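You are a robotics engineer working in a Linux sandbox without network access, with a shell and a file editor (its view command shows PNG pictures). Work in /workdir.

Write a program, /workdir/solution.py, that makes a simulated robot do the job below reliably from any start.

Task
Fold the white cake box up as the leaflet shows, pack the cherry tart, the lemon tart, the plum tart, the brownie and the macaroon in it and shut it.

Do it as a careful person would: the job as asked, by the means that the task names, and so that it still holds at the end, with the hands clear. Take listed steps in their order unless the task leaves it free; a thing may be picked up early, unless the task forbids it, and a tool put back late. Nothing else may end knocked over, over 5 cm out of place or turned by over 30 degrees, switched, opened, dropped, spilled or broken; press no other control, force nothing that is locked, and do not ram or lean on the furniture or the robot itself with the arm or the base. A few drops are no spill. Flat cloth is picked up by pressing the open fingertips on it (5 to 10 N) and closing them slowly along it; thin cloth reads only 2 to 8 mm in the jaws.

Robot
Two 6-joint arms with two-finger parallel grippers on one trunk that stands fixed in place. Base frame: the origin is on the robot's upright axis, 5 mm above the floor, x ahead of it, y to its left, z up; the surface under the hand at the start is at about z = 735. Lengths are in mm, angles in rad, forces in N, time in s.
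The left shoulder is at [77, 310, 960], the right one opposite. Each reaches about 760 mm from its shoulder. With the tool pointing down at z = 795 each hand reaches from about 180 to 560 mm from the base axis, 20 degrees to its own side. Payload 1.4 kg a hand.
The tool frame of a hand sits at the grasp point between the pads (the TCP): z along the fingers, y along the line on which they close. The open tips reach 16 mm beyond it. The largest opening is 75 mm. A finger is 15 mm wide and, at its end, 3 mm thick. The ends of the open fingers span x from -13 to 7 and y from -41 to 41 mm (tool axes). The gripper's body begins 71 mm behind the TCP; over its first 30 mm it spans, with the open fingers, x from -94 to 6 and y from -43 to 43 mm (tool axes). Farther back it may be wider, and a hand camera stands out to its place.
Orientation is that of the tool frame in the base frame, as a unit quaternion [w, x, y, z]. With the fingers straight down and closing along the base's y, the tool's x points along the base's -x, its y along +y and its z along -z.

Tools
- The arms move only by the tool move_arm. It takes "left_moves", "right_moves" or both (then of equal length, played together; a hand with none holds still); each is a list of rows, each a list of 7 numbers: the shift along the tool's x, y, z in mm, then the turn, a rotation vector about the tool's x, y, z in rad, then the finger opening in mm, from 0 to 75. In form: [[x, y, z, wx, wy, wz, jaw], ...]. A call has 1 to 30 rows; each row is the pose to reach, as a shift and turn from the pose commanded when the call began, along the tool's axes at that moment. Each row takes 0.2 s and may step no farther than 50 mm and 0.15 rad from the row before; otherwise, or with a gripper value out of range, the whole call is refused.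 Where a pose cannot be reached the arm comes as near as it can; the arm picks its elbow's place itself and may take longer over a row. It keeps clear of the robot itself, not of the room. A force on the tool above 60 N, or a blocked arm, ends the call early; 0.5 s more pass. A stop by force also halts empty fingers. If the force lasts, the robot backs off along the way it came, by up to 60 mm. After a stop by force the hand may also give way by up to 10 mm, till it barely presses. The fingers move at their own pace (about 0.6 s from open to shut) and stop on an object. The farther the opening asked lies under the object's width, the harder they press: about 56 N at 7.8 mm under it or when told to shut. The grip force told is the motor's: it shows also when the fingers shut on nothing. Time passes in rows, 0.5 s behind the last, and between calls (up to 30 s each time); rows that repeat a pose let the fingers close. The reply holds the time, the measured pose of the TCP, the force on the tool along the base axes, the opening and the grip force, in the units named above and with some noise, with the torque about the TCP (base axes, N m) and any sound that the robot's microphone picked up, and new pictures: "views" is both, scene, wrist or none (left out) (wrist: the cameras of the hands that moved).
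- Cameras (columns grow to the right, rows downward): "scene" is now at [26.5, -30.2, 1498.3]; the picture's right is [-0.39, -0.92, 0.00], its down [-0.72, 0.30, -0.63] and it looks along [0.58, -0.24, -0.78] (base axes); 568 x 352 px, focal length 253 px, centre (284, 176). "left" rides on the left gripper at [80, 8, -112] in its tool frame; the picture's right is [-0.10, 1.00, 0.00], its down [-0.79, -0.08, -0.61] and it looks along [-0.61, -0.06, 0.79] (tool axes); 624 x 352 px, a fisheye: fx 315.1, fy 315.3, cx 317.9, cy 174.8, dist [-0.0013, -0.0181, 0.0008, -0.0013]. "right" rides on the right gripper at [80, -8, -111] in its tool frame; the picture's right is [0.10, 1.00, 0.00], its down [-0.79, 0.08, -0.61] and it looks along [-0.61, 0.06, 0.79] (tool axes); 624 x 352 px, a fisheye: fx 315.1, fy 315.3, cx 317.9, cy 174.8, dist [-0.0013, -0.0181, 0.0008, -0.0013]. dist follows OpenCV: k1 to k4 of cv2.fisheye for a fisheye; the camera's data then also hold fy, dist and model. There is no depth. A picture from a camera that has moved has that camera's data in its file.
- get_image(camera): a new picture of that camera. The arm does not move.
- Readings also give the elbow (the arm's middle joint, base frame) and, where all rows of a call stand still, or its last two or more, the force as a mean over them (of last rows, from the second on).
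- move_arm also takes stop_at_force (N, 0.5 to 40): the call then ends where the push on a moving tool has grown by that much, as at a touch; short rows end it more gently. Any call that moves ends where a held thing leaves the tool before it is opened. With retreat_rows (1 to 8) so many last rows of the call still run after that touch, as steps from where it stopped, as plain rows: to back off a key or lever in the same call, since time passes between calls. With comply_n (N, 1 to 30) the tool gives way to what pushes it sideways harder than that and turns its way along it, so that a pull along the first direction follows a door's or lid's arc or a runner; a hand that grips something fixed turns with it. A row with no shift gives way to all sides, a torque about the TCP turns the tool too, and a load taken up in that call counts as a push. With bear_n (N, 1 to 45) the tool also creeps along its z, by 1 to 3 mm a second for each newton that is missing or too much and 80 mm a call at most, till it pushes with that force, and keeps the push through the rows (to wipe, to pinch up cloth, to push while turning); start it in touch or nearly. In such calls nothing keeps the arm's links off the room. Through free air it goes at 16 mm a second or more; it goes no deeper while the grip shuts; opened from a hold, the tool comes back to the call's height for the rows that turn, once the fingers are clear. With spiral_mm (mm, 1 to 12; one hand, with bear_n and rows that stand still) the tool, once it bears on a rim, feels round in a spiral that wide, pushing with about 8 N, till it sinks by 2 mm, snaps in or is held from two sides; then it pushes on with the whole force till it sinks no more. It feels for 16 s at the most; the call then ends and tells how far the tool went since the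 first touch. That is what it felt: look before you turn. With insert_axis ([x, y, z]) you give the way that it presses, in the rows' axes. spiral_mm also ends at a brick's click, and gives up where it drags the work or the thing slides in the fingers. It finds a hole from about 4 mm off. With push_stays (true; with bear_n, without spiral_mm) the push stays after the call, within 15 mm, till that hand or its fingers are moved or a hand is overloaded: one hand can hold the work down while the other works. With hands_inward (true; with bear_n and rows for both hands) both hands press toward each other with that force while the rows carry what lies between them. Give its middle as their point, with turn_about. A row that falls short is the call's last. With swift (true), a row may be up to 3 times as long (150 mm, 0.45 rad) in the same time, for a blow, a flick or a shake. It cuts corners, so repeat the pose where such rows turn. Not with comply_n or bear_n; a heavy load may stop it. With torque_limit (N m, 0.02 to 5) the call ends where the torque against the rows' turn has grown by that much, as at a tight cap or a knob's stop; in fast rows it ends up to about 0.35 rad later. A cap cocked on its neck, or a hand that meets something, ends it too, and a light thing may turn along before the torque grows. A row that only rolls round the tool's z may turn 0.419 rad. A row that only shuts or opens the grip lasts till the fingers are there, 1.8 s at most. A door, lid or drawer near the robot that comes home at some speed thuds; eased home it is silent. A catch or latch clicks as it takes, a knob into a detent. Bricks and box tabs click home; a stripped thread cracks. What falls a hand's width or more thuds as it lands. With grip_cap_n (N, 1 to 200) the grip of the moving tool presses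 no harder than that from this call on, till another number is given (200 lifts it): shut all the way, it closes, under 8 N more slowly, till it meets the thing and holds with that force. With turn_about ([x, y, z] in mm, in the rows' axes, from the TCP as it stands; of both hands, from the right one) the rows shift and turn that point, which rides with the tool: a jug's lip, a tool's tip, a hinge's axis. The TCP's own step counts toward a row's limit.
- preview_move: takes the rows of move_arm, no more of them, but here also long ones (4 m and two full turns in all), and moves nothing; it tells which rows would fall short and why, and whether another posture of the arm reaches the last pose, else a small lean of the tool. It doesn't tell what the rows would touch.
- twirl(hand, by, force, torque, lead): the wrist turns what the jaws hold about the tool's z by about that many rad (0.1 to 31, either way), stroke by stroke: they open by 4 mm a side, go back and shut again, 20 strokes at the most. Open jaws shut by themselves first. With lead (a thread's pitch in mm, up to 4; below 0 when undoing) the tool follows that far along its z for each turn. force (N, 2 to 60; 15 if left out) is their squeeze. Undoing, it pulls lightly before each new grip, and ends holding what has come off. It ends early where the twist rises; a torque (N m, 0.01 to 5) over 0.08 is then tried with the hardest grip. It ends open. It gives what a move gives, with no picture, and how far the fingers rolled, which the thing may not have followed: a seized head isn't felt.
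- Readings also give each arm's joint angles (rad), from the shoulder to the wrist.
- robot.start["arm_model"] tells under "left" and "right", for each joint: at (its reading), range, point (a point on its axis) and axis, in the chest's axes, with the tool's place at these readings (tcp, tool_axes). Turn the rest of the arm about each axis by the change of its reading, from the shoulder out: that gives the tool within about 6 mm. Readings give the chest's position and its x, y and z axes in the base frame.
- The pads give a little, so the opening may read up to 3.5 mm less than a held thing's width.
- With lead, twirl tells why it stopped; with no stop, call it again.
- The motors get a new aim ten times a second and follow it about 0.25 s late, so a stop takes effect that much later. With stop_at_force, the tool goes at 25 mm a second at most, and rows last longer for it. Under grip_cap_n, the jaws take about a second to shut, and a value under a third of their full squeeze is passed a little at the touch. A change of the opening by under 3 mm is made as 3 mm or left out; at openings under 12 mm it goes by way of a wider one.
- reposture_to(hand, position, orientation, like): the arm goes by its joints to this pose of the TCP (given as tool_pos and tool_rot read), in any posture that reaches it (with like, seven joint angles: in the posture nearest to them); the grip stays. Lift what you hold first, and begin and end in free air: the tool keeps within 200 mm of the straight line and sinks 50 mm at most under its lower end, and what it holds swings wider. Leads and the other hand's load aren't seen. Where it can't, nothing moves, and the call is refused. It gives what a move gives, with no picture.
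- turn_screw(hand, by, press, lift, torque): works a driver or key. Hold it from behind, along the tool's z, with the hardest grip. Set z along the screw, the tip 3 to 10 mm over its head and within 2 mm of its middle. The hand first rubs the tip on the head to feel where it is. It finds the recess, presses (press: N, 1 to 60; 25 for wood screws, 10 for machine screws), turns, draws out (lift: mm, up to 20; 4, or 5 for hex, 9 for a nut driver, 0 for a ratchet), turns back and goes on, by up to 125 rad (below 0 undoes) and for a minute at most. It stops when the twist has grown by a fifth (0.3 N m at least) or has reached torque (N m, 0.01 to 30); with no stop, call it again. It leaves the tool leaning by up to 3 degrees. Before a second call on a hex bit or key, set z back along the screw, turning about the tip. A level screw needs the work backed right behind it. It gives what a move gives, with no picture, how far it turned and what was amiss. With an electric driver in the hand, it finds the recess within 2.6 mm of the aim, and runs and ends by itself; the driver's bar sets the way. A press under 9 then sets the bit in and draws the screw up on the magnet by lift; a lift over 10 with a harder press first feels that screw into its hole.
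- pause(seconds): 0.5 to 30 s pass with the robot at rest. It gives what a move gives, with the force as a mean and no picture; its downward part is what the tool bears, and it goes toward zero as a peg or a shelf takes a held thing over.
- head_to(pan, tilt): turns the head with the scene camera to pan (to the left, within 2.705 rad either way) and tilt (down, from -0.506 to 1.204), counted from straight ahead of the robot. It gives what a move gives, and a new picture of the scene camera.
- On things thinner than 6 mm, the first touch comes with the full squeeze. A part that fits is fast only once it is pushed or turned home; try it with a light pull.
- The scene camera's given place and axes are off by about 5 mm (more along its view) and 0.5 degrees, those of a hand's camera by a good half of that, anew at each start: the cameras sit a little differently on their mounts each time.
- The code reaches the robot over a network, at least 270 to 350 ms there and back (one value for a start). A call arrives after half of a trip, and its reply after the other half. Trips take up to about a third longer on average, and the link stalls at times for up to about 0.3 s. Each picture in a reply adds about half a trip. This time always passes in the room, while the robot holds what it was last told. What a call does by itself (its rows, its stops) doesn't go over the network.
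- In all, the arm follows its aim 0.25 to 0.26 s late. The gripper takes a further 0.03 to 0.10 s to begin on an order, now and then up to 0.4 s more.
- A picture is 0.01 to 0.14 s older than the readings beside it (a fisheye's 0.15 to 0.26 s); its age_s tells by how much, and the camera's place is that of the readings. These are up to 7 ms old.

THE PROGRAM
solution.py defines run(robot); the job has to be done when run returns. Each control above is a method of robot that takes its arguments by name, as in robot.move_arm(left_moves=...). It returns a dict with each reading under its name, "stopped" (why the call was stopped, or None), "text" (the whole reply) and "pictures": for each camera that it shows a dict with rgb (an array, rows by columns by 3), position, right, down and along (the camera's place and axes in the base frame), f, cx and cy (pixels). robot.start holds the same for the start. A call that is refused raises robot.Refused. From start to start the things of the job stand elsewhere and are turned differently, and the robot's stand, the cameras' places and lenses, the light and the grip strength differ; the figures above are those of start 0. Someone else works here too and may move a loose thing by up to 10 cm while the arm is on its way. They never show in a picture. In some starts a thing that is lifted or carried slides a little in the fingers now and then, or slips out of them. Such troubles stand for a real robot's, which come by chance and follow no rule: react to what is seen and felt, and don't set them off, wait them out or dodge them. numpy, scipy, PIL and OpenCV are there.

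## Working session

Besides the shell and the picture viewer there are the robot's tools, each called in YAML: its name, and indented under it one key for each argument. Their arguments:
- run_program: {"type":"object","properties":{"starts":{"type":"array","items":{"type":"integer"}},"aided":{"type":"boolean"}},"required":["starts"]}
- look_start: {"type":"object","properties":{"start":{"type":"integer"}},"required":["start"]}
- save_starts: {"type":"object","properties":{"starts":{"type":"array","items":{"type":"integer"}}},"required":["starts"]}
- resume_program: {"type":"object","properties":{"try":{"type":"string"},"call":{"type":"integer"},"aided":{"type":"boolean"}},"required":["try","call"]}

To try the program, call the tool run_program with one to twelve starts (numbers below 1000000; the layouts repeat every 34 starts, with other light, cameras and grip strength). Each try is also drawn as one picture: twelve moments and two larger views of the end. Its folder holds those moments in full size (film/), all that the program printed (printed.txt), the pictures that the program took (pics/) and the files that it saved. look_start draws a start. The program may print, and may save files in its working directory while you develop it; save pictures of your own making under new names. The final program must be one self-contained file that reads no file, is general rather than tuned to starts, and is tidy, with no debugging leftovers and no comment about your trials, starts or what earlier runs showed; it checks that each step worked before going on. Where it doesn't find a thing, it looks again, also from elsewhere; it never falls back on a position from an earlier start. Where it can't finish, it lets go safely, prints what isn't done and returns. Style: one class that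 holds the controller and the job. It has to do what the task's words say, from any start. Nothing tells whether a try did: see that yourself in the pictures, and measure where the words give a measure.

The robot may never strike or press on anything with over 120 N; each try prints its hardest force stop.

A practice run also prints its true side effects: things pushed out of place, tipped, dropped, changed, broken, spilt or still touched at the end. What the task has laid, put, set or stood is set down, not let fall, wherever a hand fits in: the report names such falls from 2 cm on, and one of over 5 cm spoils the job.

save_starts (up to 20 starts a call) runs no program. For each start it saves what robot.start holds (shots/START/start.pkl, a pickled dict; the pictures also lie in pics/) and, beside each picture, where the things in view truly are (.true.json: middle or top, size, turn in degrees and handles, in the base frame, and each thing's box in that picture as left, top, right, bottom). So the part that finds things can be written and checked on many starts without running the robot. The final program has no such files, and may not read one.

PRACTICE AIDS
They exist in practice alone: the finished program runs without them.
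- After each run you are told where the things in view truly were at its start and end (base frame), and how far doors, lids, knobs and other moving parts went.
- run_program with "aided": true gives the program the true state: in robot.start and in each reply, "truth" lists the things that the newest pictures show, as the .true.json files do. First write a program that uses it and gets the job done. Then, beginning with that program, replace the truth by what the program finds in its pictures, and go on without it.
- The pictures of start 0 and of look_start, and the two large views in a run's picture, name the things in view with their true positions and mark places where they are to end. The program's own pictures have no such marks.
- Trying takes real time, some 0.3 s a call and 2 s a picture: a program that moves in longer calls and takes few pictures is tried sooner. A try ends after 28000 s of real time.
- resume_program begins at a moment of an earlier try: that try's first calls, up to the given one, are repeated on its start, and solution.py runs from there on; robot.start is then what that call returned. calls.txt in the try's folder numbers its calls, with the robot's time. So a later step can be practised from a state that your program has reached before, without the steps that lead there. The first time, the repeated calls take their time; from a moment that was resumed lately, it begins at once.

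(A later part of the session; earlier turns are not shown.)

```bash
cd /workdir && python3 - <<'E'
def sub(f,a,b):
    s=open(f).read(); assert s.count(a)==1,(f,a,s.count(a)); open(f,'w').write(s.replace(a,b))
sub('dev/p4_fold.py','''        return self.roomiest([(Stance('right', flip, -along * np.sign(roller.along), pitch), roller)
                              for roller in self.stances(['left'], (45, -45), (0, 12, 24))
                              for (along, pitch), flip in product(((50, 12), (50, 22), (42, 3)), (1, -1))], room)''','''        return self.roomiest([(holder, roller) for roller in self.stances(['left'], (45, -45), (0, 12, 24))
                              for holder in self.stances(['right'], [-50 * np.sign(roller.along)], (12, 22, 8))
                              if holder.pitch > 8 or holder.flip * holder.along < 0], room)''')
sub('dev/p4_fold.py','''        """Stances of the hand that holds the front wall up and of the one that rolls the inner wall over."""
''','''        """Stances of the hand that holds the front wall up and of the one that rolls the inner wall over.

        Where the holder's fingers widen towards a side wall, it has to lean well away from that.
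        """
''')
sub('dev/p5_plan.py','''        saved, least, count = self.x, AMPLE, 0
        self.x = saved.copy()
        self.x[PLACE] = place
        for step in steps:
            room = step.plan()[0]
            if room < ENOUGH + 5:
                break
            least, count = min(least, room), count + 1
        self.x = saved
        return count and count + least / AMPLE / 2
''','''        saved, rooms, count = self.x, [], 0
        self.x = saved.copy()
        self.x[PLACE] = place
        for step in steps:
            rooms.append(step.plan()[0])
            if rooms[-1] < ENOUGH + 5:
                break
            count += 1
        self.x = saved
        return count + min(AMPLE, *rooms[:count or 1]) / AMPLE / 2
''')
sub('dev/p5_plan.py','"""For how many of the steps in a row there is room with the box at a place; the fraction tells how much."""','"""For how many of the steps in a row there is room to spare with the box at a place; the fraction tells how much."""')
sub('dev/p5_plan.py','best[0] > len(steps) or best[0] and count >= len(few)','best[0] > len(steps) or best[0] > 1 and count >= len(few)')
sub('dev/p5_plan.py','return best[1] if best[0] or margin < 0','return best[1] if best[0] > 1 or margin < 0')
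E
dev/mk.sh; W=700 dev/fk.sh 18 3; grep -E 'ROLL|PACK|SHUT' /tmp/fk_18.txt
```

```text
== 18:  22 SLIDE [ 332.5 -170. 189.8] -> [ 400. -200. 177.]; 74 SLIDE [ 400. -200. 177.] -> [ 355. -125. 185.];110 SLIDE [ 355. -125. 185.] -> [ 385. -175. 185.];166 SLIDE [ 385. -175. 185.] -> [ 370. -200. 185.];309 END t 1009 cpu 108;
== 3:  63 SLIDE [ 355.2 -300.5 202.2] -> [ 400. -225. 185.];110 SLIDE [ 400. -225. 185.] -> [ 415. -225. 153.];143 SLIDE [ 415. -225. 153.] -> [ 385. -150. 209.];229 SLIDE [ 385. -150. 209.] -> [ 415. -125. 177.];315 END t 1008 cpu 60;
114 ROLL THE INNER WALL OVER AND LOCK ITS TABS (r+1/-50/8 l+1/45/0) room 5 cpu 71
227 BRING THE BOX TO WHERE IT CAN BE SHUT (l+1/0/8 r-1/0/28) room 5 cpu 0
227 PACK THE CHERRY TART (left (474 93 753 -30 44 0 10) (422 -234 744 -30 44 0 10)) room 20 cpu 0
236 PACK THE LEMON TART (left (491 171 753 -15 35 0 10) (324 -242 744 -90 35 0 10)) room 20 cpu 0
247 PACK THE PLUM TART (left (506 248 753 0 35 0 10) (416 -164 744 -75 35 0 10)) room 28 cpu 0
258 PACK THE BROWNIE (left (554 113 753 2 25 0 11) (318 -172 744 -90 25 0 11)) room 31 cpu 0
269 PACK THE MACAROON (left (574 202 753 -15 44 0 6) (370 -203 744 0 44 0 6)) room 12 cpu 2
289 SHUT THE LID (l+1/0/8 r-1/0/28) room 5 cpu 0
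```

run_program:
  starts: [18,34,67,75,28,21,26,11,48,57,50,43]
  aided: true

```text
start 18: the program ran to its end; ended at 1306 s after 329 calls; force stops 0; side effects: none; picture: runs/135_start18/film.png
truly, at the start (base frame, mm): white cake box middle [329.0, -169.0, 743.0], turned -171.0 degrees; cherry tart middle [475.0, 95.0, 765.0], turned -101.0 degrees; white cake box inside top [330.0, -171.0, 745.0], turned -171.0 degrees; lemon tart middle [491.0, 173.0, 765.0], turned -64.0 degrees; plum tart middle [508.0, 251.0, 765.0], turned -27.0 degrees; brownie middle [556.0, 115.0, 766.0], turned -93.0 degrees; macaroon middle [574.0, 203.0, 766.0], turned -101.0 degrees; white cake box front wall middle [312.0, -63.0, 743.0], turned to -0.0 degrees (shut 90.0, open 0.0); white cake box wall top middle [308.0, -40.0, 743.0], turned to -0.0 degrees (shut 90.0, open 0.0); white cake box inner wall middle [304.0, -17.0, 743.0], turned to 0.0 degrees (shut 90.0, open 0.0); white cake box right front ear middle [196.0, -81.0, 743.0], turned to -0.0 degrees (shut 90.0, open 0.0); white cake box right side middle [214.0, -188.0, 743.0], turned to 0.0 degrees (shut 90.0, open 0.0); white cake box left front ear middle [427.0, -43.0, 743.0], turned to 0.0 degrees (shut 90.0, open 0.0); white cake box left side middle [445.0, -150.0, 743.0], turned to 0.0 degrees (shut 90.0, open 0.0); white cake box back wall middle [347.0, -275.0, 743.0], turned to -0.0 degrees (shut 90.0, open 0.0); white cake box right back ear middle [232.0, -293.0, 743.0], turned to 0.0 degrees (shut 90.0, open 0.0)
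truly, at the end (base frame, mm): white cake box middle [409.0, -89.0, 743.0], turned -180.0 degrees; white cake box inside top [409.0, -91.0, 745.0], turned -180.0 degrees; white cake box right back ear middle [337.0, -173.0, 764.0], turned to 89.3 degrees (shut 90.0, open 0.0); white cake box back wall middle [410.0, -177.0, 764.0], turned to 87.1 degrees (shut 90.0, open 0.0)
truly, parts that move: white cake box front wall turns from 90 (shut) to 0 (open) degrees: -0 at the start, -0.1 to 90.2 on the way, 89.3 at the end; white cake box wall top turns from 90 (shut) to 0 (open) degrees: -0 at the start, -0 to 128 on the way, 90.7 at the end; white cake box inner wall turns from 90 (shut) to 0 (open) degrees: 0 at the start, -1.2 to 107.9 on the way, 88.4 at the end; white cake box right front ear turns from 90 (shut) to 0 (open) degrees: -0 at the start, -19.2 to 146.4 on the way, 89.5 at the end; white cake box right side turns from 90 (shut) to 0 (open) degrees: 0 at the start, 0 to 144.9 on the way, 89.5 at the end; white cake box left front ear turns from 90 (shut) to 0 (open) degrees: 0 at the start, -19.1 to 150.5 on the way, 89.5 at the end; white cake box left side turns from 90 (shut) to 0 (open) degrees: 0 at the start, 0 to 144.8 on the way, 89.5 at the end; white cake box back wall turns from 90 (shut) to 0 (open) degrees: -0 at the start, -0.1 to 90.8 on the way, 87.1 at the end
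The box is folded, packed and shut.

start 34: the program ran to its end; ended at 1357 s after 339 calls; force stops 0; side effects: none; picture: runs/135_start34/film.png
truly, at the start (base frame, mm): white cake box middle [455.0, -252.0, 736.0], turned 179.0 degrees; cherry tart middle [754.0, 150.0, 758.0], turned 83.0 degrees; white cake box inside top [455.0, -254.0, 738.0], turned 179.0 degrees; lemon tart middle [743.0, 71.0, 758.0], turned 120.0 degrees; plum tart middle [731.0, -8.0, 758.0], turned 157.0 degrees; brownie middle [675.0, 125.0, 759.0], turned 91.0 degrees; macaroon middle [663.0, 36.0, 759.0], turned 83.0 degrees; white cake box right side middle [338.0, -250.0, 736.0], turned to 0.0 degrees (shut 90.0, open 0.0); white cake box right front ear middle [340.0, -141.0, 736.0], turned to 0.0 degrees (shut 90.0, open 0.0); white cake box front wall middle [457.0, -145.0, 736.0], turned to -0.0 degrees (shut 90.0, open 0.0); white cake box wall top middle [458.0, -121.0, 736.0], turned to -0.0 degrees (shut 90.0, open 0.0); white cake box inner wall middle [458.0, -98.0, 736.0], turned to 0.0 degrees (shut 90.0, open 0.0); white cake box right back ear middle [336.0, -356.0, 736.0], turned to 0.0 degrees (shut 90.0, open 0.0); white cake box back wall middle [453.0, -359.0, 736.0], turned to -0.0 degrees (shut 90.0, open 0.0); white cake box left side middle [572.0, -255.0, 736.0], turned to 0.0 degrees (shut 90.0, open 0.0); white cake box left front ear middle [574.0, -146.0, 736.0], turned to 0.0 degrees (shut 90.0, open 0.0)
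truly, at the end (base frame, mm): white cake box middle [457.0, -114.0, 736.0], turned 174.0 degrees; white cake box inside top [457.0, -115.0, 738.0], turned 174.0 degrees; white cake box right back ear middle [375.0, -188.0, 757.0], turned to 89.3 degrees (shut 90.0, open 0.0); white cake box back wall middle [447.0, -201.0, 757.0], turned to 87.1 degrees (shut 90.0, open 0.0)
truly, parts that move: white cake box right side turns from 90 (shut) to 0 (open) degrees: 0 at the start, 0 to 145.6 on the way, 89.5 at the end; white cake box right front ear turns from 90 (shut) to 0 (open) degrees: 0 at the start, -20.9 to 148.7 on the way, 89.5 at the end; white cake box front wall turns from 90 (shut) to 0 (open) degrees: -0 at the start, -0.1 to 90.4 on the way, 89.4 at the end; white cake box wall top turns from 90 (shut) to 0 (open) degrees: -0 at the start, -0 to 124.3 on the way, 93.1 at the end; white cake box inner wall turns from 90 (shut) to 0 (open) degrees: 0 at the start, -1.1 to 108.6 on the way, 87.5 at the end; white cake box right back ear turns from 90 (shut) to 0 (open) degrees: 0 at the start, -21.2 to 172 on the way, 89.3 at the end; white cake box back wall turns from 90 (shut) to 0 (open) degrees: -0 at the start, -1.4 to 90.8 on the way, 87.1 at the end; white cake box left side turns from 90 (shut) to 0 (open) degrees: 0 at the start, 0 to 143.7 on the way, 89.5 at the end
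The box is folded, packed and shut.

start 67: the program ran to its end; ended at 1255 s after 317 calls; force stops 0; side effects: cherry tart broken; picture: runs/135_start67/film.png
truly, at the start (base frame, mm): white cake box middle [479.0, -208.0, 740.0], turned 158.0 degrees; cherry tart middle [729.0, 100.0, 761.0], turned 14.0 degrees; white cake box inside top [479.0, -209.0, 742.0], turned 158.0 degrees; lemon tart middle [651.0, 82.0, 761.0], turned 51.0 degrees; plum tart middle [573.0, 64.0, 761.0], turned 88.0 degrees; brownie middle [677.0, 164.0, 763.0], turned 22.0 degrees; macaroon middle [589.0, 144.0, 763.0], turned 14.0 degrees; white cake box right side middle [371.0, -163.0, 740.0], turned to 0.0 degrees (shut 90.0, open 0.0); white cake box right front ear middle [413.0, -63.0, 740.0], turned to 0.0 degrees (shut 90.0, open 0.0); white cake box right back ear middle [331.0, -262.0, 740.0], turned to 0.0 degrees (shut 90.0, open 0.0); white cake box front wall middle [520.0, -109.0, 740.0], turned to -0.0 degrees (shut 90.0, open 0.0); white cake box wall top middle [529.0, -87.0, 740.0], turned to -0.0 degrees (shut 90.0, open 0.0); white cake box back wall middle [438.0, -307.0, 740.0], turned to -0.0 degrees (shut 90.0, open 0.0); white cake box inner wall middle [538.0, -65.0, 740.0], turned to 0.0 degrees (shut 90.0, open 0.0); white cake box right lid wing middle [299.0, -363.0, 740.0], turned to 0.0 degrees (shut 90.0, open 0.0); white cake box lid middle [399.0, -401.0, 740.0], turned to 0.0 degrees (shut 90.0, open 0.0)
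truly, at the end (base frame, mm): white cake box middle [417.0, -102.0, 740.0], turned -178.0 degrees; white cake box inside top [417.0, -104.0, 742.0], turned -178.0 degrees; white cake box right back ear middle [347.0, -188.0, 761.0], turned to 89.3 degrees (shut 90.0, open 0.0); white cake box back wall middle [420.0, -189.0, 761.0], turned to 87.6 degrees (shut 90.0, open 0.0)
truly, parts that move: white cake box right side turns from 90 (shut) to 0 (open) degrees: 0 at the start, 0 to 143.7 on the way, 89.5 at the end; white cake box right front ear turns from 90 (shut) to 0 (open) degrees: 0 at the start, -21.6 to 146.2 on the way, 89.5 at the end; white cake box right back ear turns from 90 (shut) to 0 (open) degrees: 0 at the start, -21.5 to 171.3 on the way, 89.3 at the end; white cake box front wall turns from 90 (shut) to 0 (open) degrees: -0 at the start, -0.1 to 90.2 on the way, 89.3 at the end; white cake box wall top turns from 90 (shut) to 0 (open) degrees: -0 at the start, -0.1 to 130.4 on the way, 91.9 at the end; white cake box back wall turns from 90 (shut) to 0 (open) degrees: -0 at the start, -0.1 to 90.8 on the way, 87.6 at the end; white cake box inner wall turns from 90 (shut) to 0 (open) degrees: 0 at the start, -1.1 to 109.1 on the way, 87.1 at the end; white cake box right lid wing turns from 90 (shut) to 0 (open) degrees: 0 at the start, 0 to 159.7 on the way, 89.6 at the end
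The box is folded, packed and shut.

start 75: the program ran to its end; ended at 1209 s after 295 calls; force stops 0; side effects: none; picture: runs/135_start75/film.png
truly, at the start (base frame, mm): white cake box middle [479.0, -308.0, 739.0], turned 160.0 degrees; cherry tart middle [716.0, 109.0, 760.0], turned 78.0 degrees; white cake box inside top [478.0, -309.0, 740.0], turned 160.0 degrees; lemon tart middle [697.0, 31.0, 760.0], turned 115.0 degrees; plum tart middle [679.0, -47.0, 760.0], turned 152.0 degrees; brownie middle [635.0, 91.0, 761.0], turned 86.0 degrees; macaroon middle [615.0, 3.0, 762.0], turned 78.0 degrees; white cake box right front ear middle [407.0, -165.0, 739.0], turned to 0.0 degrees (shut 90.0, open 0.0); white cake box right side middle [369.0, -267.0, 739.0], turned to 0.0 degrees (shut 90.0, open 0.0); white cake box right back ear middle [332.0, -367.0, 739.0], turned to 0.0 degrees (shut 90.0, open 0.0); white cake box front wall middle [516.0, -207.0, 739.0], turned to -0.0 degrees (shut 90.0, open 0.0); white cake box wall top middle [524.0, -185.0, 739.0], turned to -0.0 degrees (shut 90.0, open 0.0); white cake box inner wall middle [533.0, -163.0, 739.0], turned to 0.0 degrees (shut 90.0, open 0.0); white cake box back wall middle [441.0, -408.0, 739.0], turned to -0.0 degrees (shut 90.0, open 0.0); white cake box right lid wing middle [304.0, -469.0, 739.0], turned to 0.0 degrees (shut 90.0, open 0.0); white cake box left front ear middle [626.0, -247.0, 739.0], turned to 0.0 degrees (shut 90.0, open 0.0)
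truly, at the end (base frame, mm): white cake box middle [420.0, -126.0, 739.0], turned -175.0 degrees; cherry tart middle [466.0, -160.0, 751.0], turned 64.0 degrees; white cake box inside top [420.0, -128.0, 740.0], turned -175.0 degrees; lemon tart middle [381.0, -173.0, 751.0], turned 145.0 degrees; plum tart middle [459.0, -95.0, 751.0], turned -164.0 degrees; brownie middle [368.0, -94.0, 752.0], turned 0.0 degrees; macaroon middle [576.0, 2.0, 762.0], turned 78.0 degrees; white cake box right lid wing middle [344.0, -323.0, 812.0], turned to 89.5 degrees (shut 90.0, open 0.0); white cake box lid flap middle [443.0, -393.0, 852.0], turned to 56.6 degrees (shut 90.0, open 0.0); white cake box lid middle [436.0, -320.0, 797.0], turned to -0.2 degrees (shut 90.0, open 0.0); white cake box right back ear middle [354.0, -218.0, 759.0], turned to 83.8 degrees (shut 90.0, open 0.0); white cake box left lid wing middle [527.0, -308.0, 812.0], turned to 92.8 degrees (shut 90.0, open 0.0); white cake box back wall middle [429.0, -231.0, 749.0], turned to 28.6 degrees (shut 90.0, open 0.0); white cake box right side middle [324.0, -135.0, 759.0], turned to 89.4 degrees (shut 90.0, open 0.0)
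truly, parts that move: white cake box right front ear turns from 90 (shut) to 0 (open) degrees: 0 at the start, -21 to 148.3 on the way, 89.5 at the end; white cake box right side turns from 90 (shut) to 0 (open) degrees: 0 at the start, 0 to 143.5 on the way, 89.4 at the end; white cake box right back ear turns from 90 (shut) to 0 (open) degrees: 0 at the start, -21 to 172 on the way, 83.8 at the end; white cake box front wall turns from 90 (shut) to 0 (open) degrees: -0 at the start, -0.1 to 89.8 on the way, 89.3 at the end; white cake box wall top turns from 90 (shut) to 0 (open) degrees: -0 at the start, -0 to 122.5 on the way, 91 at the end; white cake box inner wall turns from 90 (shut) to 0 (open) degrees: 0 at the start, -1.1 to 108.5 on the way, 88 at the end; white cake box back wall turns from 90 (shut) to 0 (open) degrees: -0 at the start, -0.1 to 68.7 on the way, 28.6 at the end; white cake box right lid wing turns from 90 (shut) to 0 (open) degrees: 0 at the start, 0 to 164.3 on the way, 89.5 at the end
Not done: pack the macaroon, shut the lid.

start 28: the program ran to its end; ended at 1245 s after 318 calls; force stops 0; side effects: none; picture: runs/135_start28/film.png
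truly, at the start (base frame, mm): white cake box middle [420.0, -83.0, 749.0], turned -165.0 degrees; cherry tart middle [314.0, 300.0, 771.0], turned 163.0 degrees; white cake box inside top [421.0, -85.0, 751.0], turned -165.0 degrees; lemon tart middle [390.0, 276.0, 771.0], turned -160.0 degrees; plum tart middle [466.0, 252.0, 771.0], turned -123.0 degrees; brownie middle [325.0, 218.0, 772.0], turned 171.0 degrees; macaroon middle [411.0, 191.0, 772.0], turned 163.0 degrees; white cake box right front ear middle [279.0, -9.0, 749.0], turned to 0.0 degrees (shut 90.0, open 0.0); cooling board middle [379.0, 241.0, 754.0], turned -107.0 degrees; white cake box right side middle [307.0, -114.0, 749.0], turned to 0.0 degrees (shut 90.0, open 0.0); white cake box front wall middle [392.0, 21.0, 749.0], turned to -0.0 degrees (shut 90.0, open 0.0); white cake box wall top middle [386.0, 44.0, 749.0], turned to -0.0 degrees (shut 90.0, open 0.0); white cake box inner wall middle [379.0, 66.0, 749.0], turned to 0.0 degrees (shut 90.0, open 0.0); white cake box right back ear middle [336.0, -217.0, 749.0], turned to 0.0 degrees (shut 90.0, open 0.0); white cake box left front ear middle [504.0, 53.0, 749.0], turned to 0.0 degrees (shut 90.0, open 0.0); white cake box back wall middle [449.0, -186.0, 749.0], turned to -0.0 degrees (shut 90.0, open 0.0)
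truly, at the end (base frame, mm): white cake box middle [415.0, -75.0, 749.0], turned -177.0 degrees; white cake box inside top [416.0, -76.0, 751.0], turned -177.0 degrees; cooling board middle [379.0, 241.0, 754.0], turned -107.0 degrees; white cake box right back ear middle [347.0, -162.0, 770.0], turned to 89.3 degrees (shut 90.0, open 0.0); white cake box back wall middle [420.0, -162.0, 770.0], turned to 87.1 degrees (shut 90.0, open 0.0)
truly, parts that move: white cake box right front ear turns from 90 (shut) to 0 (open) degrees: 0 at the start, -23 to 147.2 on the way, 89.5 at the end; white cake box right side turns from 90 (shut) to 0 (open) degrees: 0 at the start, 0 to 144.3 on the way, 89.7 at the end; white cake box front wall turns from 90 (shut) to 0 (open) degrees: -0 at the start, -0.1 to 90.6 on the way, 89.3 at the end; white cake box wall top turns from 90 (shut) to 0 (open) degrees: -0 at the start, -0 to 121.6 on the way, 91.1 at the end; white cake box inner wall turns from 90 (shut) to 0 (open) degrees: 0 at the start, -1.1 to 106.8 on the way, 88.1 at the end; white cake box right back ear turns from 90 (shut) to 0 (open) degrees: 0 at the start, -23 to 172 on the way, 89.3 at the end; white cake box left front ear turns from 90 (shut) to 0 (open) degrees: 0 at the start, -19.8 to 142.6 on the way, 89.5 at the end; white cake box back wall turns from 90 (shut) to 0 (open) degrees: -0 at the start, -0.1 to 90.8 on the way, 87.1 at the end
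The box is folded, packed and shut.

start 21: the program ran to its end; ended at 1197 s after 315 calls; force stops 0; side effects: none; picture: runs/135_start21/film.png
truly, at the start (base frame, mm): white cake box middle [526.0, -194.0, 732.0], turned 161.0 degrees; cherry tart middle [592.0, 184.0, 754.0], turned 26.0 degrees; white cake box inside top [525.0, -195.0, 734.0], turned 161.0 degrees; lemon tart middle [519.0, 151.0, 754.0], turned 63.0 degrees; plum tart middle [447.0, 117.0, 754.0], turned 100.0 degrees; brownie middle [528.0, 237.0, 755.0], turned 34.0 degrees; macaroon middle [446.0, 199.0, 755.0], turned 26.0 degrees; white cake box right side middle [415.0, -155.0, 732.0], turned to 0.0 degrees (shut 90.0, open 0.0); white cake box right front ear middle [451.0, -52.0, 732.0], turned to 0.0 degrees (shut 90.0, open 0.0); cooling board middle [503.0, 184.0, 737.0], turned 116.0 degrees; white cake box right back ear middle [380.0, -256.0, 732.0], turned to 0.0 degrees (shut 90.0, open 0.0); white cake box front wall middle [561.0, -92.0, 732.0], turned to -0.0 degrees (shut 90.0, open 0.0); white cake box wall top middle [569.0, -70.0, 732.0], turned to -0.0 degrees (shut 90.0, open 0.0); white cake box inner wall middle [576.0, -48.0, 732.0], turned to 0.0 degrees (shut 90.0, open 0.0); white cake box back wall middle [490.0, -295.0, 732.0], turned to -0.0 degrees (shut 90.0, open 0.0); white cake box right lid wing middle [354.0, -358.0, 732.0], turned to 0.0 degrees (shut 90.0, open 0.0)
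truly, at the end (base frame, mm): white cake box middle [422.0, -102.0, 732.0], turned -177.0 degrees; white cake box inside top [422.0, -103.0, 734.0], turned -177.0 degrees; white cake box back wall middle [427.0, -189.0, 753.0], turned to 87.1 degrees (shut 90.0, open 0.0)
truly, parts that move: white cake box right side turns from 90 (shut) to 0 (open) degrees: 0 at the start, 0 to 144.9 on the way, 89.6 at the end; white cake box right front ear turns from 90 (shut) to 0 (open) degrees: 0 at the start, -24.4 to 148.9 on the way, 89.5 at the end; white cake box right back ear turns from 90 (shut) to 0 (open) degrees: 0 at the start, -24.4 to 172 on the way, 89.3 at the end; white cake box front wall turns from 90 (shut) to 0 (open) degrees: -0 at the start, -0.1 to 90.6 on the way, 89.3 at the end; white cake box wall top turns from 90 (shut) to 0 (open) degrees: -0 at the start, -0 to 124.5 on the way, 91.6 at the end; white cake box inner wall turns from 90 (shut) to 0 (open) degrees: 0 at the start, -1.2 to 107.9 on the way, 87.5 at the end; white cake box back wall turns from 90 (shut) to 0 (open) degrees: -0 at the start, -0.2 to 90.8 on the way, 87.1 at the end; white cake box right lid wing turns from 90 (shut) to 0 (open) degrees: 0 at the start, 0 to 164.7 on the way, 89.7 at the end
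The box is folded, packed and shut.

start 26: the program ran to its end; ended at 986 s after 217 calls; force stops 0; side effects: none; picture: runs/135_start26/film.png
truly, at the start (base frame, mm): white cake box middle [478.0, -201.0, 739.0], turned -165.0 degrees; cherry tart middle [501.0, 255.0, 760.0], turned 151.0 degrees; white cake box inside top [478.0, -203.0, 740.0], turned -165.0 degrees; lemon tart middle [570.0, 216.0, 760.0], turned -172.0 degrees; plum tart middle [640.0, 176.0, 760.0], turned -135.0 degrees; brownie middle [495.0, 173.0, 761.0], turned 159.0 degrees; macaroon middle [573.0, 128.0, 762.0], turned 151.0 degrees; white cake box right front ear middle [337.0, -125.0, 739.0], turned to 0.0 degrees (shut 90.0, open 0.0); white cake box wall top middle [445.0, -74.0, 739.0], turned to -0.0 degrees (shut 90.0, open 0.0); white cake box inner wall middle [439.0, -52.0, 739.0], turned to 0.0 degrees (shut 90.0, open 0.0); white cake box front wall middle [451.0, -98.0, 739.0], turned to -0.0 degrees (shut 90.0, open 0.0); white cake box right side middle [365.0, -231.0, 739.0], turned to 0.0 degrees (shut 90.0, open 0.0); white cake box right back ear middle [392.0, -334.0, 739.0], turned to 0.0 degrees (shut 90.0, open 0.0); white cake box left front ear middle [564.0, -67.0, 739.0], turned to 0.0 degrees (shut 90.0, open 0.0); white cake box back wall middle [505.0, -305.0, 739.0], turned to -0.0 degrees (shut 90.0, open 0.0); white cake box left side middle [591.0, -172.0, 739.0], turned to 0.0 degrees (shut 90.0, open 0.0)
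truly, at the end (base frame, mm): white cake box middle [475.0, -187.0, 739.0], turned 170.0 degrees; cherry tart middle [501.0, 255.0, 760.0], turned 151.0 degrees; white cake box inside top [475.0, -189.0, 740.0], turned 170.0 degrees; lemon tart middle [570.0, 216.0, 760.0], turned -172.0 degrees; plum tart middle [640.0, 176.0, 760.0], turned -135.0 degrees; brownie middle [495.0, 173.0, 761.0], turned 159.0 degrees; macaroon middle [573.0, 128.0, 762.0], turned 151.0 degrees; white cake box right lid wing middle [333.0, -378.0, 739.0], turned to 0.4 degrees (shut 90.0, open 0.0); white cake box lid flap middle [423.0, -489.0, 739.0], turned to 0.0 degrees (shut 90.0, open 0.0); white cake box lid middle [440.0, -393.0, 739.0], turned to -0.0 degrees (shut 90.0, open 0.0); white cake box right back ear middle [387.0, -256.0, 761.0], turned to 89.5 degrees (shut 90.0, open 0.0); white cake box back wall middle [457.0, -293.0, 739.0], turned to -0.0 degrees (shut 90.0, open 0.0); white cake box left lid wing middle [545.0, -414.0, 739.0], turned to 0.1 degrees (shut 90.0, open 0.0); white cake box right side middle [378.0, -170.0, 759.0], turned to 84.4 degrees (shut 90.0, open 0.0); white cake box left back ear middle [534.0, -282.0, 761.0], turned to 89.1 degrees (shut 90.0, open 0.0)
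truly, parts that move: white cake box right front ear turns from 90 (shut) to 0 (open) degrees: 0 at the start, -22.2 to 146.7 on the way, 82.8 at the end; white cake box wall top turns from 90 (shut) to 0 (open) degrees: -0 at the start, -0.1 to 58.5 on the way, 32.1 at the end; white cake box inner wall turns from 90 (shut) to 0 (open) degrees: 0 at the start, 0 to 128.8 on the way, 73.4 at the end; white cake box front wall turns from 90 (shut) to 0 (open) degrees: -0 at the start, -0.1 to 90.8 on the way, 52.4 at the end; white cake box right side turns from 90 (shut) to 0 (open) degrees: 0 at the start, 0 to 146.3 on the way, 84.4 at the end; white cake box right back ear turns from 90 (shut) to 0 (open) degrees: 0 at the start, -22.5 to 172 on the way, 89.5 at the end; white cake box left front ear turns from 90 (shut) to 0 (open) degrees: 0 at the start, -23.6 to 151.5 on the way, 84.3 at the end; white cake box back wall turns from 90 (shut) to 0 (open) degrees: -0 at the start, -0.4 to 0.3 on the way, -0 at the end
Not done: roll the inner wall over and lock its tabs, fold the right wing in, fold the left wing in, fold the flap in, fold the back wall up, bring the box to where it can be shut, pack the cherry tart, pack the lemon tart, pack the plum tart, pack the brownie, pack the macaroon, shut the lid.

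start 11: the program ran to its end; ended at 1267 s after 330 calls; force stops 0; side effects: none; picture: runs/135_start11/film.png
truly, at the start (base frame, mm): white cake box middle [515.0, -235.0, 741.0], turned 164.0 degrees; cherry tart middle [423.0, 113.0, 763.0], turned -157.0 degrees; white cake box inside top [514.0, -236.0, 743.0], turned 164.0 degrees; lemon tart middle [497.0, 143.0, 763.0], turned -120.0 degrees; plum tart middle [571.0, 173.0, 763.0], turned -83.0 degrees; brownie middle [484.0, 58.0, 764.0], turned -149.0 degrees; macaroon middle [567.0, 91.0, 764.0], turned -157.0 degrees; white cake box right side middle [402.0, -203.0, 741.0], turned to -0.0 degrees (shut 90.0, open 0.0); white cake box right front ear middle [432.0, -98.0, 741.0], turned to -0.0 degrees (shut 90.0, open 0.0); white cake box right back ear middle [373.0, -305.0, 741.0], turned to 0.0 degrees (shut 90.0, open 0.0); white cake box front wall middle [544.0, -131.0, 741.0], turned to -0.0 degrees (shut 90.0, open 0.0); white cake box wall top middle [550.0, -108.0, 741.0], turned to 0.0 degrees (shut 90.0, open 0.0); white cake box inner wall middle [557.0, -86.0, 741.0], turned to 0.0 degrees (shut 90.0, open 0.0); white cake box back wall middle [485.0, -338.0, 741.0], turned to 0.0 degrees (shut 90.0, open 0.0); white cake box right lid wing middle [353.0, -409.0, 741.0], turned to 0.0 degrees (shut 90.0, open 0.0); cooling board middle [511.0, 109.0, 746.0], turned -67.0 degrees
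truly, at the end (base frame, mm): white cake box middle [449.0, -115.0, 741.0], turned -174.0 degrees; brownie middle [388.0, -86.0, 755.0], turned -119.0 degrees; white cake box right back ear middle [384.0, -205.0, 762.0], turned to 89.2 degrees (shut 90.0, open 0.0); white cake box back wall middle [457.0, -203.0, 762.0], turned to 86.7 degrees (shut 90.0, open 0.0); white cake box right lid wing middle [357.0, -128.0, 770.0], turned to 89.3 degrees (shut 90.0, open 0.0); white cake box right side middle [352.0, -125.0, 762.0], turned to 89.3 degrees (shut 90.0, open 0.0); white cake box lid middle [449.0, -123.0, 786.0], turned to 90.9 degrees (shut 90.0, open 0.0)
truly, parts that move: white cake box right side turns from 90 (shut) to 0 (open) degrees: -0 at the start, -0 to 141.8 on the way, 89.3 at the end; white cake box right front ear turns from 90 (shut) to 0 (open) degrees: -0 at the start, -15.9 to 144.7 on the way, 89.5 at the end; white cake box right back ear turns from 90 (shut) to 0 (open) degrees: 0 at the start, -15.8 to 172 on the way, 89.2 at the end; white cake box front wall turns from 90 (shut) to 0 (open) degrees: -0 at the start, -0.1 to 91.5 on the way, 89.3 at the end; white cake box wall top turns from 90 (shut) to 0 (open) degrees: 0 at the start, -0.1 to 123.9 on the way, 91.8 at the end; white cake box inner wall turns from 90 (shut) to 0 (open) degrees: 0 at the start, -1.1 to 109.1 on the way, 88.3 at the end; white cake box back wall turns from 90 (shut) to 0 (open) degrees: 0 at the start, -0.1 to 90.7 on the way, 86.7 at the end; white cake box right lid wing turns from 90 (shut) to 0 (open) degrees: 0 at the start, 0 to 164.1 on the way, 89.3 at the end
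The box is folded, packed and shut.

start 48: the program ran to its end; ended at 1115 s after 270 calls; force stops 0; side effects: none; picture: runs/135_start48/film.png
truly, at the start (base frame, mm): white cake box middle [394.0, -280.0, 737.0], turned 165.0 degrees; cherry tart middle [428.0, 33.0, 758.0], turned -72.0 degrees; white cake box inside top [394.0, -282.0, 739.0], turned 165.0 degrees; lemon tart middle [405.0, 109.0, 758.0], turned -35.0 degrees; plum tart middle [381.0, 186.0, 758.0], turned 2.0 degrees; brownie middle [489.0, 89.0, 759.0], turned -64.0 degrees; macaroon middle [462.0, 175.0, 760.0], turned -72.0 degrees; white cake box right front ear middle [309.0, -145.0, 737.0], turned to -0.0 degrees (shut 90.0, open 0.0); white cake box right side middle [281.0, -250.0, 737.0], turned to -0.0 degrees (shut 90.0, open 0.0); white cake box wall top middle [428.0, -154.0, 737.0], turned to 0.0 degrees (shut 90.0, open 0.0); white cake box front wall middle [422.0, -177.0, 737.0], turned to -0.1 degrees (shut 90.0, open 0.0); white cake box inner wall middle [434.0, -131.0, 737.0], turned to 0.0 degrees (shut 90.0, open 0.0); white cake box right back ear middle [254.0, -353.0, 737.0], turned to 0.0 degrees (shut 90.0, open 0.0); cooling board middle [440.0, 121.0, 741.0], turned 18.0 degrees; white cake box back wall middle [366.0, -384.0, 737.0], turned to -0.0 degrees (shut 90.0, open 0.0); white cake box left front ear middle [535.0, -206.0, 737.0], turned to -0.0 degrees (shut 90.0, open 0.0)
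truly, at the end (base frame, mm): white cake box middle [421.0, -114.0, 737.0], turned 179.0 degrees; cherry tart middle [422.0, 11.0, 769.0], turned -31.0 degrees; white cake box inside top [421.0, -116.0, 738.0], turned 179.0 degrees; lemon tart middle [471.0, -84.0, 749.0], turned -81.0 degrees; plum tart middle [469.0, -154.0, 749.0], turned -28.0 degrees; brownie middle [489.0, 89.0, 759.0], turned -64.0 degrees; macaroon middle [462.0, 175.0, 760.0], turned -72.0 degrees; white cake box lid flap middle [416.0, -378.0, 854.0], turned to 62.5 degrees (shut 90.0, open 0.0); white cake box right lid wing middle [326.0, -300.0, 812.0], turned to 91.5 degrees (shut 90.0, open 0.0); white cake box lid middle [418.0, -308.0, 798.0], turned to -0.3 degrees (shut 90.0, open 0.0); white cake box left lid wing middle [510.0, -304.0, 812.0], turned to 89.3 degrees (shut 90.0, open 0.0); white cake box right back ear middle [347.0, -196.0, 757.0], turned to 89.1 degrees (shut 90.0, open 0.0); white cake box back wall middle [419.0, -219.0, 747.0], turned to 29.7 degrees (shut 90.0, open 0.0); white cake box left back ear middle [493.0, -199.0, 758.0], turned to 89.7 degrees (shut 90.0, open 0.0); white cake box right side middle [325.0, -112.0, 758.0], turned to 89.9 degrees (shut 90.0, open 0.0); box leaflet middle [647.0, -320.0, 868.0], turned -97.0 degrees
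truly, parts that move: white cake box right front ear turns from 90 (shut) to 0 (open) degrees: -0 at the start, -22.2 to 148.2 on the way, 89.5 at the end; white cake box right side turns from 90 (shut) to 0 (open) degrees: -0 at the start, -0 to 145.9 on the way, 89.9 at the end; white cake box wall top turns from 90 (shut) to 0 (open) degrees: 0 at the start, -0.1 to 122.8 on the way, 89.8 at the end; white cake box front wall turns from 90 (shut) to 0 (open) degrees: -0.1 at the start, -0.1 to 91.3 on the way, 89.3 at the end; white cake box inner wall turns from 90 (shut) to 0 (open) degrees: 0 at the start, -1.1 to 112.2 on the way, 89.2 at the end; white cake box right back ear turns from 90 (shut) to 0 (open) degrees: 0 at the start, -22.6 to 172 on the way, 89.1 at the end; white cake box back wall turns from 90 (shut) to 0 (open) degrees: -0 at the start, -0.6 to 68.3 on the way, 29.7 at the end; white cake box left front ear turns from 90 (shut) to 0 (open) degrees: -0 at the start, -20.1 to 151.7 on the way, 89.5 at the end
Not done: pack the plum tart, pack the brownie, pack the macaroon, shut the lid.

start 57: the program ran to its end; ended at 1563 s after 401 calls; force stops 0; side effects: brownie broken; picture: runs/135_start57/film.png
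truly, at the start (base frame, mm): white cake box middle [480.0, -284.0, 743.0], turned 166.0 degrees; cherry tart middle [494.0, 191.0, 764.0], turned 84.0 degrees; white cake box inside top [480.0, -286.0, 744.0], turned 166.0 degrees; lemon tart middle [485.0, 111.0, 764.0], turned 121.0 degrees; plum tart middle [476.0, 32.0, 764.0], turned 158.0 degrees; brownie middle [416.0, 164.0, 765.0], turned 92.0 degrees; macaroon middle [406.0, 74.0, 766.0], turned 84.0 degrees; white cake box right front ear middle [394.0, -149.0, 743.0], turned to 0.0 degrees (shut 90.0, open 0.0); white cake box right side middle [367.0, -255.0, 743.0], turned to 0.0 degrees (shut 90.0, open 0.0); white cake box right back ear middle [340.0, -358.0, 743.0], turned to 0.0 degrees (shut 90.0, open 0.0); white cake box front wall middle [507.0, -180.0, 743.0], turned to -0.0 degrees (shut 90.0, open 0.0); white cake box wall top middle [513.0, -157.0, 743.0], turned to -0.0 degrees (shut 90.0, open 0.0); white cake box inner wall middle [519.0, -134.0, 743.0], turned to 0.0 degrees (shut 90.0, open 0.0); white cake box back wall middle [453.0, -388.0, 743.0], turned to -0.0 degrees (shut 90.0, open 0.0); cooling board middle [448.0, 115.0, 747.0], turned 174.0 degrees; white cake box right lid wing middle [323.0, -462.0, 743.0], turned to 0.0 degrees (shut 90.0, open 0.0)
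truly, at the end (base frame, mm): white cake box middle [428.0, -131.0, 743.0], turned 179.0 degrees; brownie middle [362.0, -84.0, 753.0], turned -141.0 degrees; white cake box back wall middle [427.0, -219.0, 763.0], turned to 86.4 degrees (shut 90.0, open 0.0); white cake box right lid wing middle [335.0, -134.0, 776.0], turned to 87.5 degrees (shut 90.0, open 0.0); white cake box right side middle [332.0, -130.0, 763.0], turned to 90.2 degrees (shut 90.0, open 0.0); white cake box lid middle [428.0, -139.0, 791.0], turned to 88.5 degrees (shut 90.0, open 0.0)
truly, parts that move: white cake box right front ear turns from 90 (shut) to 0 (open) degrees: 0 at the start, -18.8 to 146.1 on the way, 89.5 at the end; white cake box right side turns from 90 (shut) to 0 (open) degrees: 0 at the start, 0 to 143 on the way, 90.2 at the end; white cake box right back ear turns from 90 (shut) to 0 (open) degrees: 0 at the start, -18.8 to 172 on the way, 89.3 at the end; white cake box front wall turns from 90 (shut) to 0 (open) degrees: -0 at the start, -0.1 to 90 on the way, 89.2 at the end; white cake box wall top turns from 90 (shut) to 0 (open) degrees: -0 at the start, -0 to 115.4 on the way, 90.9 at the end; white cake box inner wall turns from 90 (shut) to 0 (open) degrees: 0 at the start, -0.1 to 109.6 on the way, 88.1 at the end; white cake box back wall turns from 90 (shut) to 0 (open) degrees: -0 at the start, -0.4 to 90.8 on the way, 86.4 at the end; white cake box right lid wing turns from 90 (shut) to 0 (open) degrees: 0 at the start, 0 to 162.3 on the way, 87.5 at the end
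The box is folded, packed and shut.

start 50: the program ran to its end; ended at 455 s after 158 calls; force stops 0; side effects: none; picture: runs/135_start50/film.png
truly, at the start (base frame, mm): white cake box middle [495.0, -22.0, 750.0], turned -178.0 degrees; cherry tart middle [531.0, 290.0, 771.0], turned -25.0 degrees; white cake box inside top [495.0, -24.0, 751.0], turned -178.0 degrees; lemon tart middle [459.0, 325.0, 771.0], turned 12.0 degrees; plum tart middle [388.0, 360.0, 771.0], turned 49.0 degrees; brownie middle [532.0, 373.0, 772.0], turned -17.0 degrees; macaroon middle [451.0, 412.0, 773.0], turned -25.0 degrees; white cake box right side middle [378.0, -26.0, 750.0], turned to 0.0 degrees (shut 90.0, open 0.0); white cake box right front ear middle [374.0, 83.0, 750.0], turned to 0.0 degrees (shut 90.0, open 0.0); white cake box right back ear middle [382.0, -133.0, 750.0], turned to 0.0 degrees (shut 90.0, open 0.0); white cake box front wall middle [491.0, 85.0, 750.0], turned to -0.0 degrees (shut 90.0, open 0.0); white cake box wall top middle [490.0, 109.0, 750.0], turned to -0.0 degrees (shut 90.0, open 0.0); white cake box inner wall middle [489.0, 132.0, 750.0], turned to 0.0 degrees (shut 90.0, open 0.0); cooling board middle [475.0, 359.0, 754.0], turned 65.0 degrees; white cake box back wall middle [499.0, -129.0, 750.0], turned to -0.0 degrees (shut 90.0, open 0.0); white cake box right lid wing middle [395.0, -238.0, 750.0], turned to 0.0 degrees (shut 90.0, open 0.0)
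truly, at the end (base frame, mm): white cake box middle [478.0, -129.0, 750.0], turned 179.0 degrees; cherry tart middle [531.0, 290.0, 771.0], turned -25.0 degrees; white cake box inside top [478.0, -130.0, 752.0], turned 179.0 degrees; lemon tart middle [459.0, 325.0, 771.0], turned 12.0 degrees; plum tart middle [388.0, 360.0, 771.0], turned 49.0 degrees; brownie middle [532.0, 373.0, 772.0], turned -17.0 degrees; macaroon middle [451.0, 412.0, 773.0], turned -25.0 degrees; white cake box right lid wing middle [367.0, -339.0, 750.0], turned to 0.0 degrees (shut 90.0, open 0.0); white cake box lid flap middle [474.0, -435.0, 750.0], turned to 0.0 degrees (shut 90.0, open 0.0); white cake box lid middle [475.0, -338.0, 750.0], turned to 0.0 degrees (shut 90.0, open 0.0); white cake box right back ear middle [359.0, -234.0, 750.0], turned to 0.1 degrees (shut 90.0, open 0.0); cooling board middle [475.0, 359.0, 754.0], turned 65.0 degrees; white cake box back wall middle [476.0, -236.0, 750.0], turned to -0.0 degrees (shut 90.0, open 0.0); white cake box left lid wing middle [582.0, -342.0, 750.0], turned to 0.0 degrees (shut 90.0, open 0.0); white cake box right side middle [361.0, -127.0, 750.0], turned to 0.3 degrees (shut 90.0, open 0.0)
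truly, parts that move: white cake box right side turns from 90 (shut) to 0 (open) degrees: 0 at the start, 0 to 0.4 on the way, 0.3 at the end; white cake box right front ear turns from 90 (shut) to 0 (open) degrees: 0 at the start, 0 to 0.1 on the way, 0.1 at the end; white cake box right back ear turns from 90 (shut) to 0 (open) degrees: 0 at the start, 0 to 0.1 on the way, 0.1 at the end; white cake box front wall turns from 90 (shut) to 0 (open) degrees: -0 at the start, -0 to 0.2 on the way, 0 at the end; white cake box wall top turns from 90 (shut) to 0 (open) degrees: -0 at the start, -0 to -0 on the way, -0 at the end; white cake box inner wall turns from 90 (shut) to 0 (open) degrees: 0 at the start, 0 to 0 on the way, -0 at the end; white cake box back wall turns from 90 (shut) to 0 (open) degrees: -0 at the start, -0 to -0 on the way, -0 at the end; white cake box right lid wing turns from 90 (shut) to 0 (open) degrees: 0 at the start, 0 to 0 on the way, 0 at the end
Not done: fold one side up, fold the other side up, fold the right back ear in, fold the left back ear in, fold the right front ear in, fold the left front ear in, crease the top of the front wall, fold the front wall up, roll the inner wall over and lock its tabs, fold the right wing in, fold the left wing in, fold the flap in, fold the back wall up, bring the box to where it can be shut, pack the cherry tart, pack the lemon tart, pack the plum tart, pack the brownie, pack the macaroon, shut the lid.

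start 43: the program ran to its end; ended at 1510 s after 389 calls; force stops 0; side effects: none; picture: runs/135_start43/film.png
truly, at the start (base frame, mm): white cake box middle [487.0, -250.0, 750.0], turned 11.0 degrees; cherry tart middle [608.0, 114.0, 771.0], turned -7.0 degrees; white cake box inside top [487.0, -248.0, 752.0], turned 11.0 degrees; lemon tart middle [529.0, 125.0, 771.0], turned 30.0 degrees; plum tart middle [450.0, 135.0, 771.0], turned 67.0 degrees; brownie middle [582.0, 193.0, 773.0], turned 1.0 degrees; macaroon middle [493.0, 204.0, 773.0], turned -7.0 degrees; white cake box left back ear middle [352.0, -168.0, 750.0], turned to 0.0 degrees (shut 90.0, open 0.0); white cake box left lid wing middle [341.0, -62.0, 750.0], turned to 0.0 degrees (shut 90.0, open 0.0); white cake box lid middle [447.0, -44.0, 750.0], turned to 0.0 degrees (shut 90.0, open 0.0); white cake box back wall middle [467.0, -145.0, 750.0], turned to -0.0 degrees (shut 90.0, open 0.0); white cake box left side middle [372.0, -272.0, 750.0], turned to -0.0 degrees (shut 90.0, open 0.0); white cake box lid flap middle [428.0, 51.0, 750.0], turned to 0.1 degrees (shut 90.0, open 0.0); white cake box right lid wing middle [552.0, -21.0, 750.0], turned to 0.0 degrees (shut 90.0, open 0.0); white cake box left front ear middle [393.0, -379.0, 750.0], turned to -0.0 degrees (shut 90.0, open 0.0); white cake box right back ear middle [581.0, -123.0, 750.0], turned to 0.0 degrees (shut 90.0, open 0.0)
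truly, at the end (base frame, mm): white cake box middle [462.0, -106.0, 750.0], turned 167.0 degrees; white cake box inside top [462.0, -108.0, 752.0], turned 167.0 degrees; white cake box right back ear middle [372.0, -172.0, 771.0], turned to 89.3 degrees (shut 90.0, open 0.0); white cake box back wall middle [443.0, -192.0, 771.0], turned to 87.1 degrees (shut 90.0, open 0.0)
truly, parts that move: white cake box left back ear turns from 90 (shut) to 0 (open) degrees: 0 at the start, -14.3 to 168.6 on the way, 94 at the end; white cake box left lid wing turns from 90 (shut) to 0 (open) degrees: 0 at the start, 0 to 163.1 on the way, 92.2 at the end; white cake box lid turns from 90 (shut) to 0 (open) degrees: 0 at the start, -0.5 to 95.2 on the way, 95.2 at the end; white cake box back wall turns from 90 (shut) to 0 (open) degrees: -0 at the start, -0.1 to 90.8 on the way, 87.1 at the end; white cake box left side turns from 90 (shut) to 0 (open) degrees: -0 at the start, -0 to 141.1 on the way, 89.5 at the end; white cake box lid flap turns from 90 (shut) to 0 (open) degrees: 0.1 at the start, 0 to 113.4 on the way, 84.2 at the end; white cake box right lid wing turns from 90 (shut) to 0 (open) degrees: 0 at the start, 0 to 162.5 on the way, 89 at the end; white cake box left front ear turns from 90 (shut) to 0 (open) degrees: -0 at the start, -14.3 to 151.2 on the way, 89.5 at the end
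The box is folded, packed and shut.
```

```bash
cd /workdir; W=150 N=14 dev/sm.sh 135
```

```text
== 135_start11: slides 4
147 !! heard: click, click squeeze_home
322 FAIL the lid did not go right down ['shut:2041', 'bring_down:2022', 'tuck:2008']
330 END t 1266 cpu 111
The box is folded, packed and shut.
== 135_start18: slides 5
142 !! heard: click, click squeeze_home
219 FAIL the cherry tart is not where it was ['pack:1903', 'take:1887', 'find_near:2205', 'find_near:1761']
228 FAIL the cherry tart is not where it was ['pack:1903', 'take:1887', 'find_near:2205', 'find_near:1761']
242 FAIL the jaws did not close on the cherry tart ['pack:1903', 'take:1882', 'close_on:2193', 'close_on:1867']
329 END t 1306 cpu 179
The box is folded, packed and shut.
== 135_start21: slides 4
153 !! heard: click, click squeeze_home
315 END t 1197 cpu 90
The box is folded, packed and shut.
== 135_start26: slides 3
136 FAIL the inner wall jams on the ears ['double_wall:1432', 'roll_down:1363']
157 FAIL the inner wall jams on the ears ['double_wall:1432', 'roll_down:1363']
178 FAIL the inner wall jams on the ears ['double_wall:1432', 'roll_down:1363']
217 FAIL the tabs did not click home ['double_wall:1439']
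217 END t 986 cpu 105
Not done: roll the inner wall over and lock its tabs, fold the right wing in, fold the left wing in,
== 135_start28: slides 3
133 !! heard: click, click squeeze_home
209 FAIL the cherry tart is not where it was ['pack:1903', 'take:1887', 'find_near:2205', 'find_near:1761']
237 FAIL the lemon tart slipped out of the jaws ['pack:1907']
318 END t 1245 cpu 105
The box is folded, packed and shut.
== 135_start34: slides 5
133 !! left hand out of reach, approached as far as the arm can: row 6 (row 6: the arm would meet the other arm; short by 6.0 mm and 0.017 rad) squeez
133 FAIL a move ended early (out of reach) ['double_wall:1433', 'squeeze_home:1393', 'move:471']
135 !! left hand out of reach, approached as far as the arm can: row 5 (row 5: joint 4 at its end (1 is at the shoulder); short by 18.0 mm and 0.017 r
138 !! left hand out of reach, approached as far as the arm can: row 7 (row 7: joint 4 at its end (1 is at the shoulder); short by 10.0 mm and 0.017 r
154 !! heard: click, click squeeze_home
248 FAIL the lemon tart is not where it was ['pack:1917', 'find_near:2205', 'find_near:1761']
258 FAIL the plum tart is not where it was ['pack:1903', 'take:1887', 'find_near:2205', 'find_near:1761']
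267 FAIL the plum tart is not where it was ['pack:1903', 'take:1887', 'find_near:2205', 'find_near:1761']
339 END t 1357 cpu 121
The box is folded, packed and shut.
== 135_start43: slides 10
 11 FAIL the arms do not reach ['make_room:2184', 'make_room:1674']
186 !! heard: click, click squeeze_home
389 END t 1510 cpu 130
The box is folded, packed and shut.
== 135_start48: slides 6
151 !! heard: click, click squeeze_home
258 FAIL the plum tart is not to be seen ['pack:1919']
262 FAIL the plum tart is not to be seen ['pack:1919']
266 FAIL the plum tart is not to be seen ['pack:1919']
270 FAIL the plum tart is not to be seen ['pack:1919']
270 END t 1114 cpu 100
Not done: pack the plum tart, pack the brownie, pack the macaroon, shut the lid.
== 135_start50: slides 3
 57 FAIL a flap springs back too far ['<lambda>:2059', 'fold_flap:1201']
 62 FAIL the arms do not reach ['make_room:2184', 'make_room:1674']
111 FAIL a flap springs back too far ['<lambda>:2059', 'fold_flap:1201']
157 FAIL a flap springs back too far ['<lambda>:2059', 'fold_flap:1201']
158 END t 455 cpu 38
Not done: fold one side up, fold the other side up, fold the right back ear in, fold the left back e
== 135_start57: slides 7
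150 !! heard: click, click squeeze_home
277 FAIL the brownie slipped out of the jaws ['pack:1907']
292 FAIL the jaws did not close on the brownie ['pack:1903', 'take:1882', 'close_on:2193', 'close_on:1867']
308 FAIL the box does not look as it should ['pack:1909', 'see:2170', 'see:889']
331 FAIL the macaroon is not where it was ['pack:1903', 'take:1887', 'find_near:2205', 'find_near:1761']
374 FAIL the lid did not go right down ['shut:2041', 'bring_down:2022', 'tuck:2008']
395 FAIL the flap did not go in behind the front wall ['shut:2041', 'bring_down:2022', 'tuck:1999']
401 END t 1562 cpu 146
The box is folded, packed and shut.
== 135_start67: slides 5
158 !! heard: click, click squeeze_home
317 END t 1254 cpu 100
The box is folded, packed and shut.
== 135_start75: slides 4
143 !! heard: click, click squeeze_home
269 FAIL the macaroon is not where it was ['pack:1903', 'take:1887', 'find_near:2205', 'find_near:1761']
277 FAIL the macaroon is not where it was ['pack:1903', 'take:1887', 'find_near:2205', 'find_near:1761']
285 FAIL the macaroon is not where it was ['pack:1903', 'take:1887', 'find_near:2205', 'find_near:1761']
293 FAIL the macaroon is not where it was ['pack:1903', 'take:1887', 'find_near:2205', 'find_near:1761']
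295 END t 1209 cpu 116
Not done: pack the macaroon, shut the lid.
```

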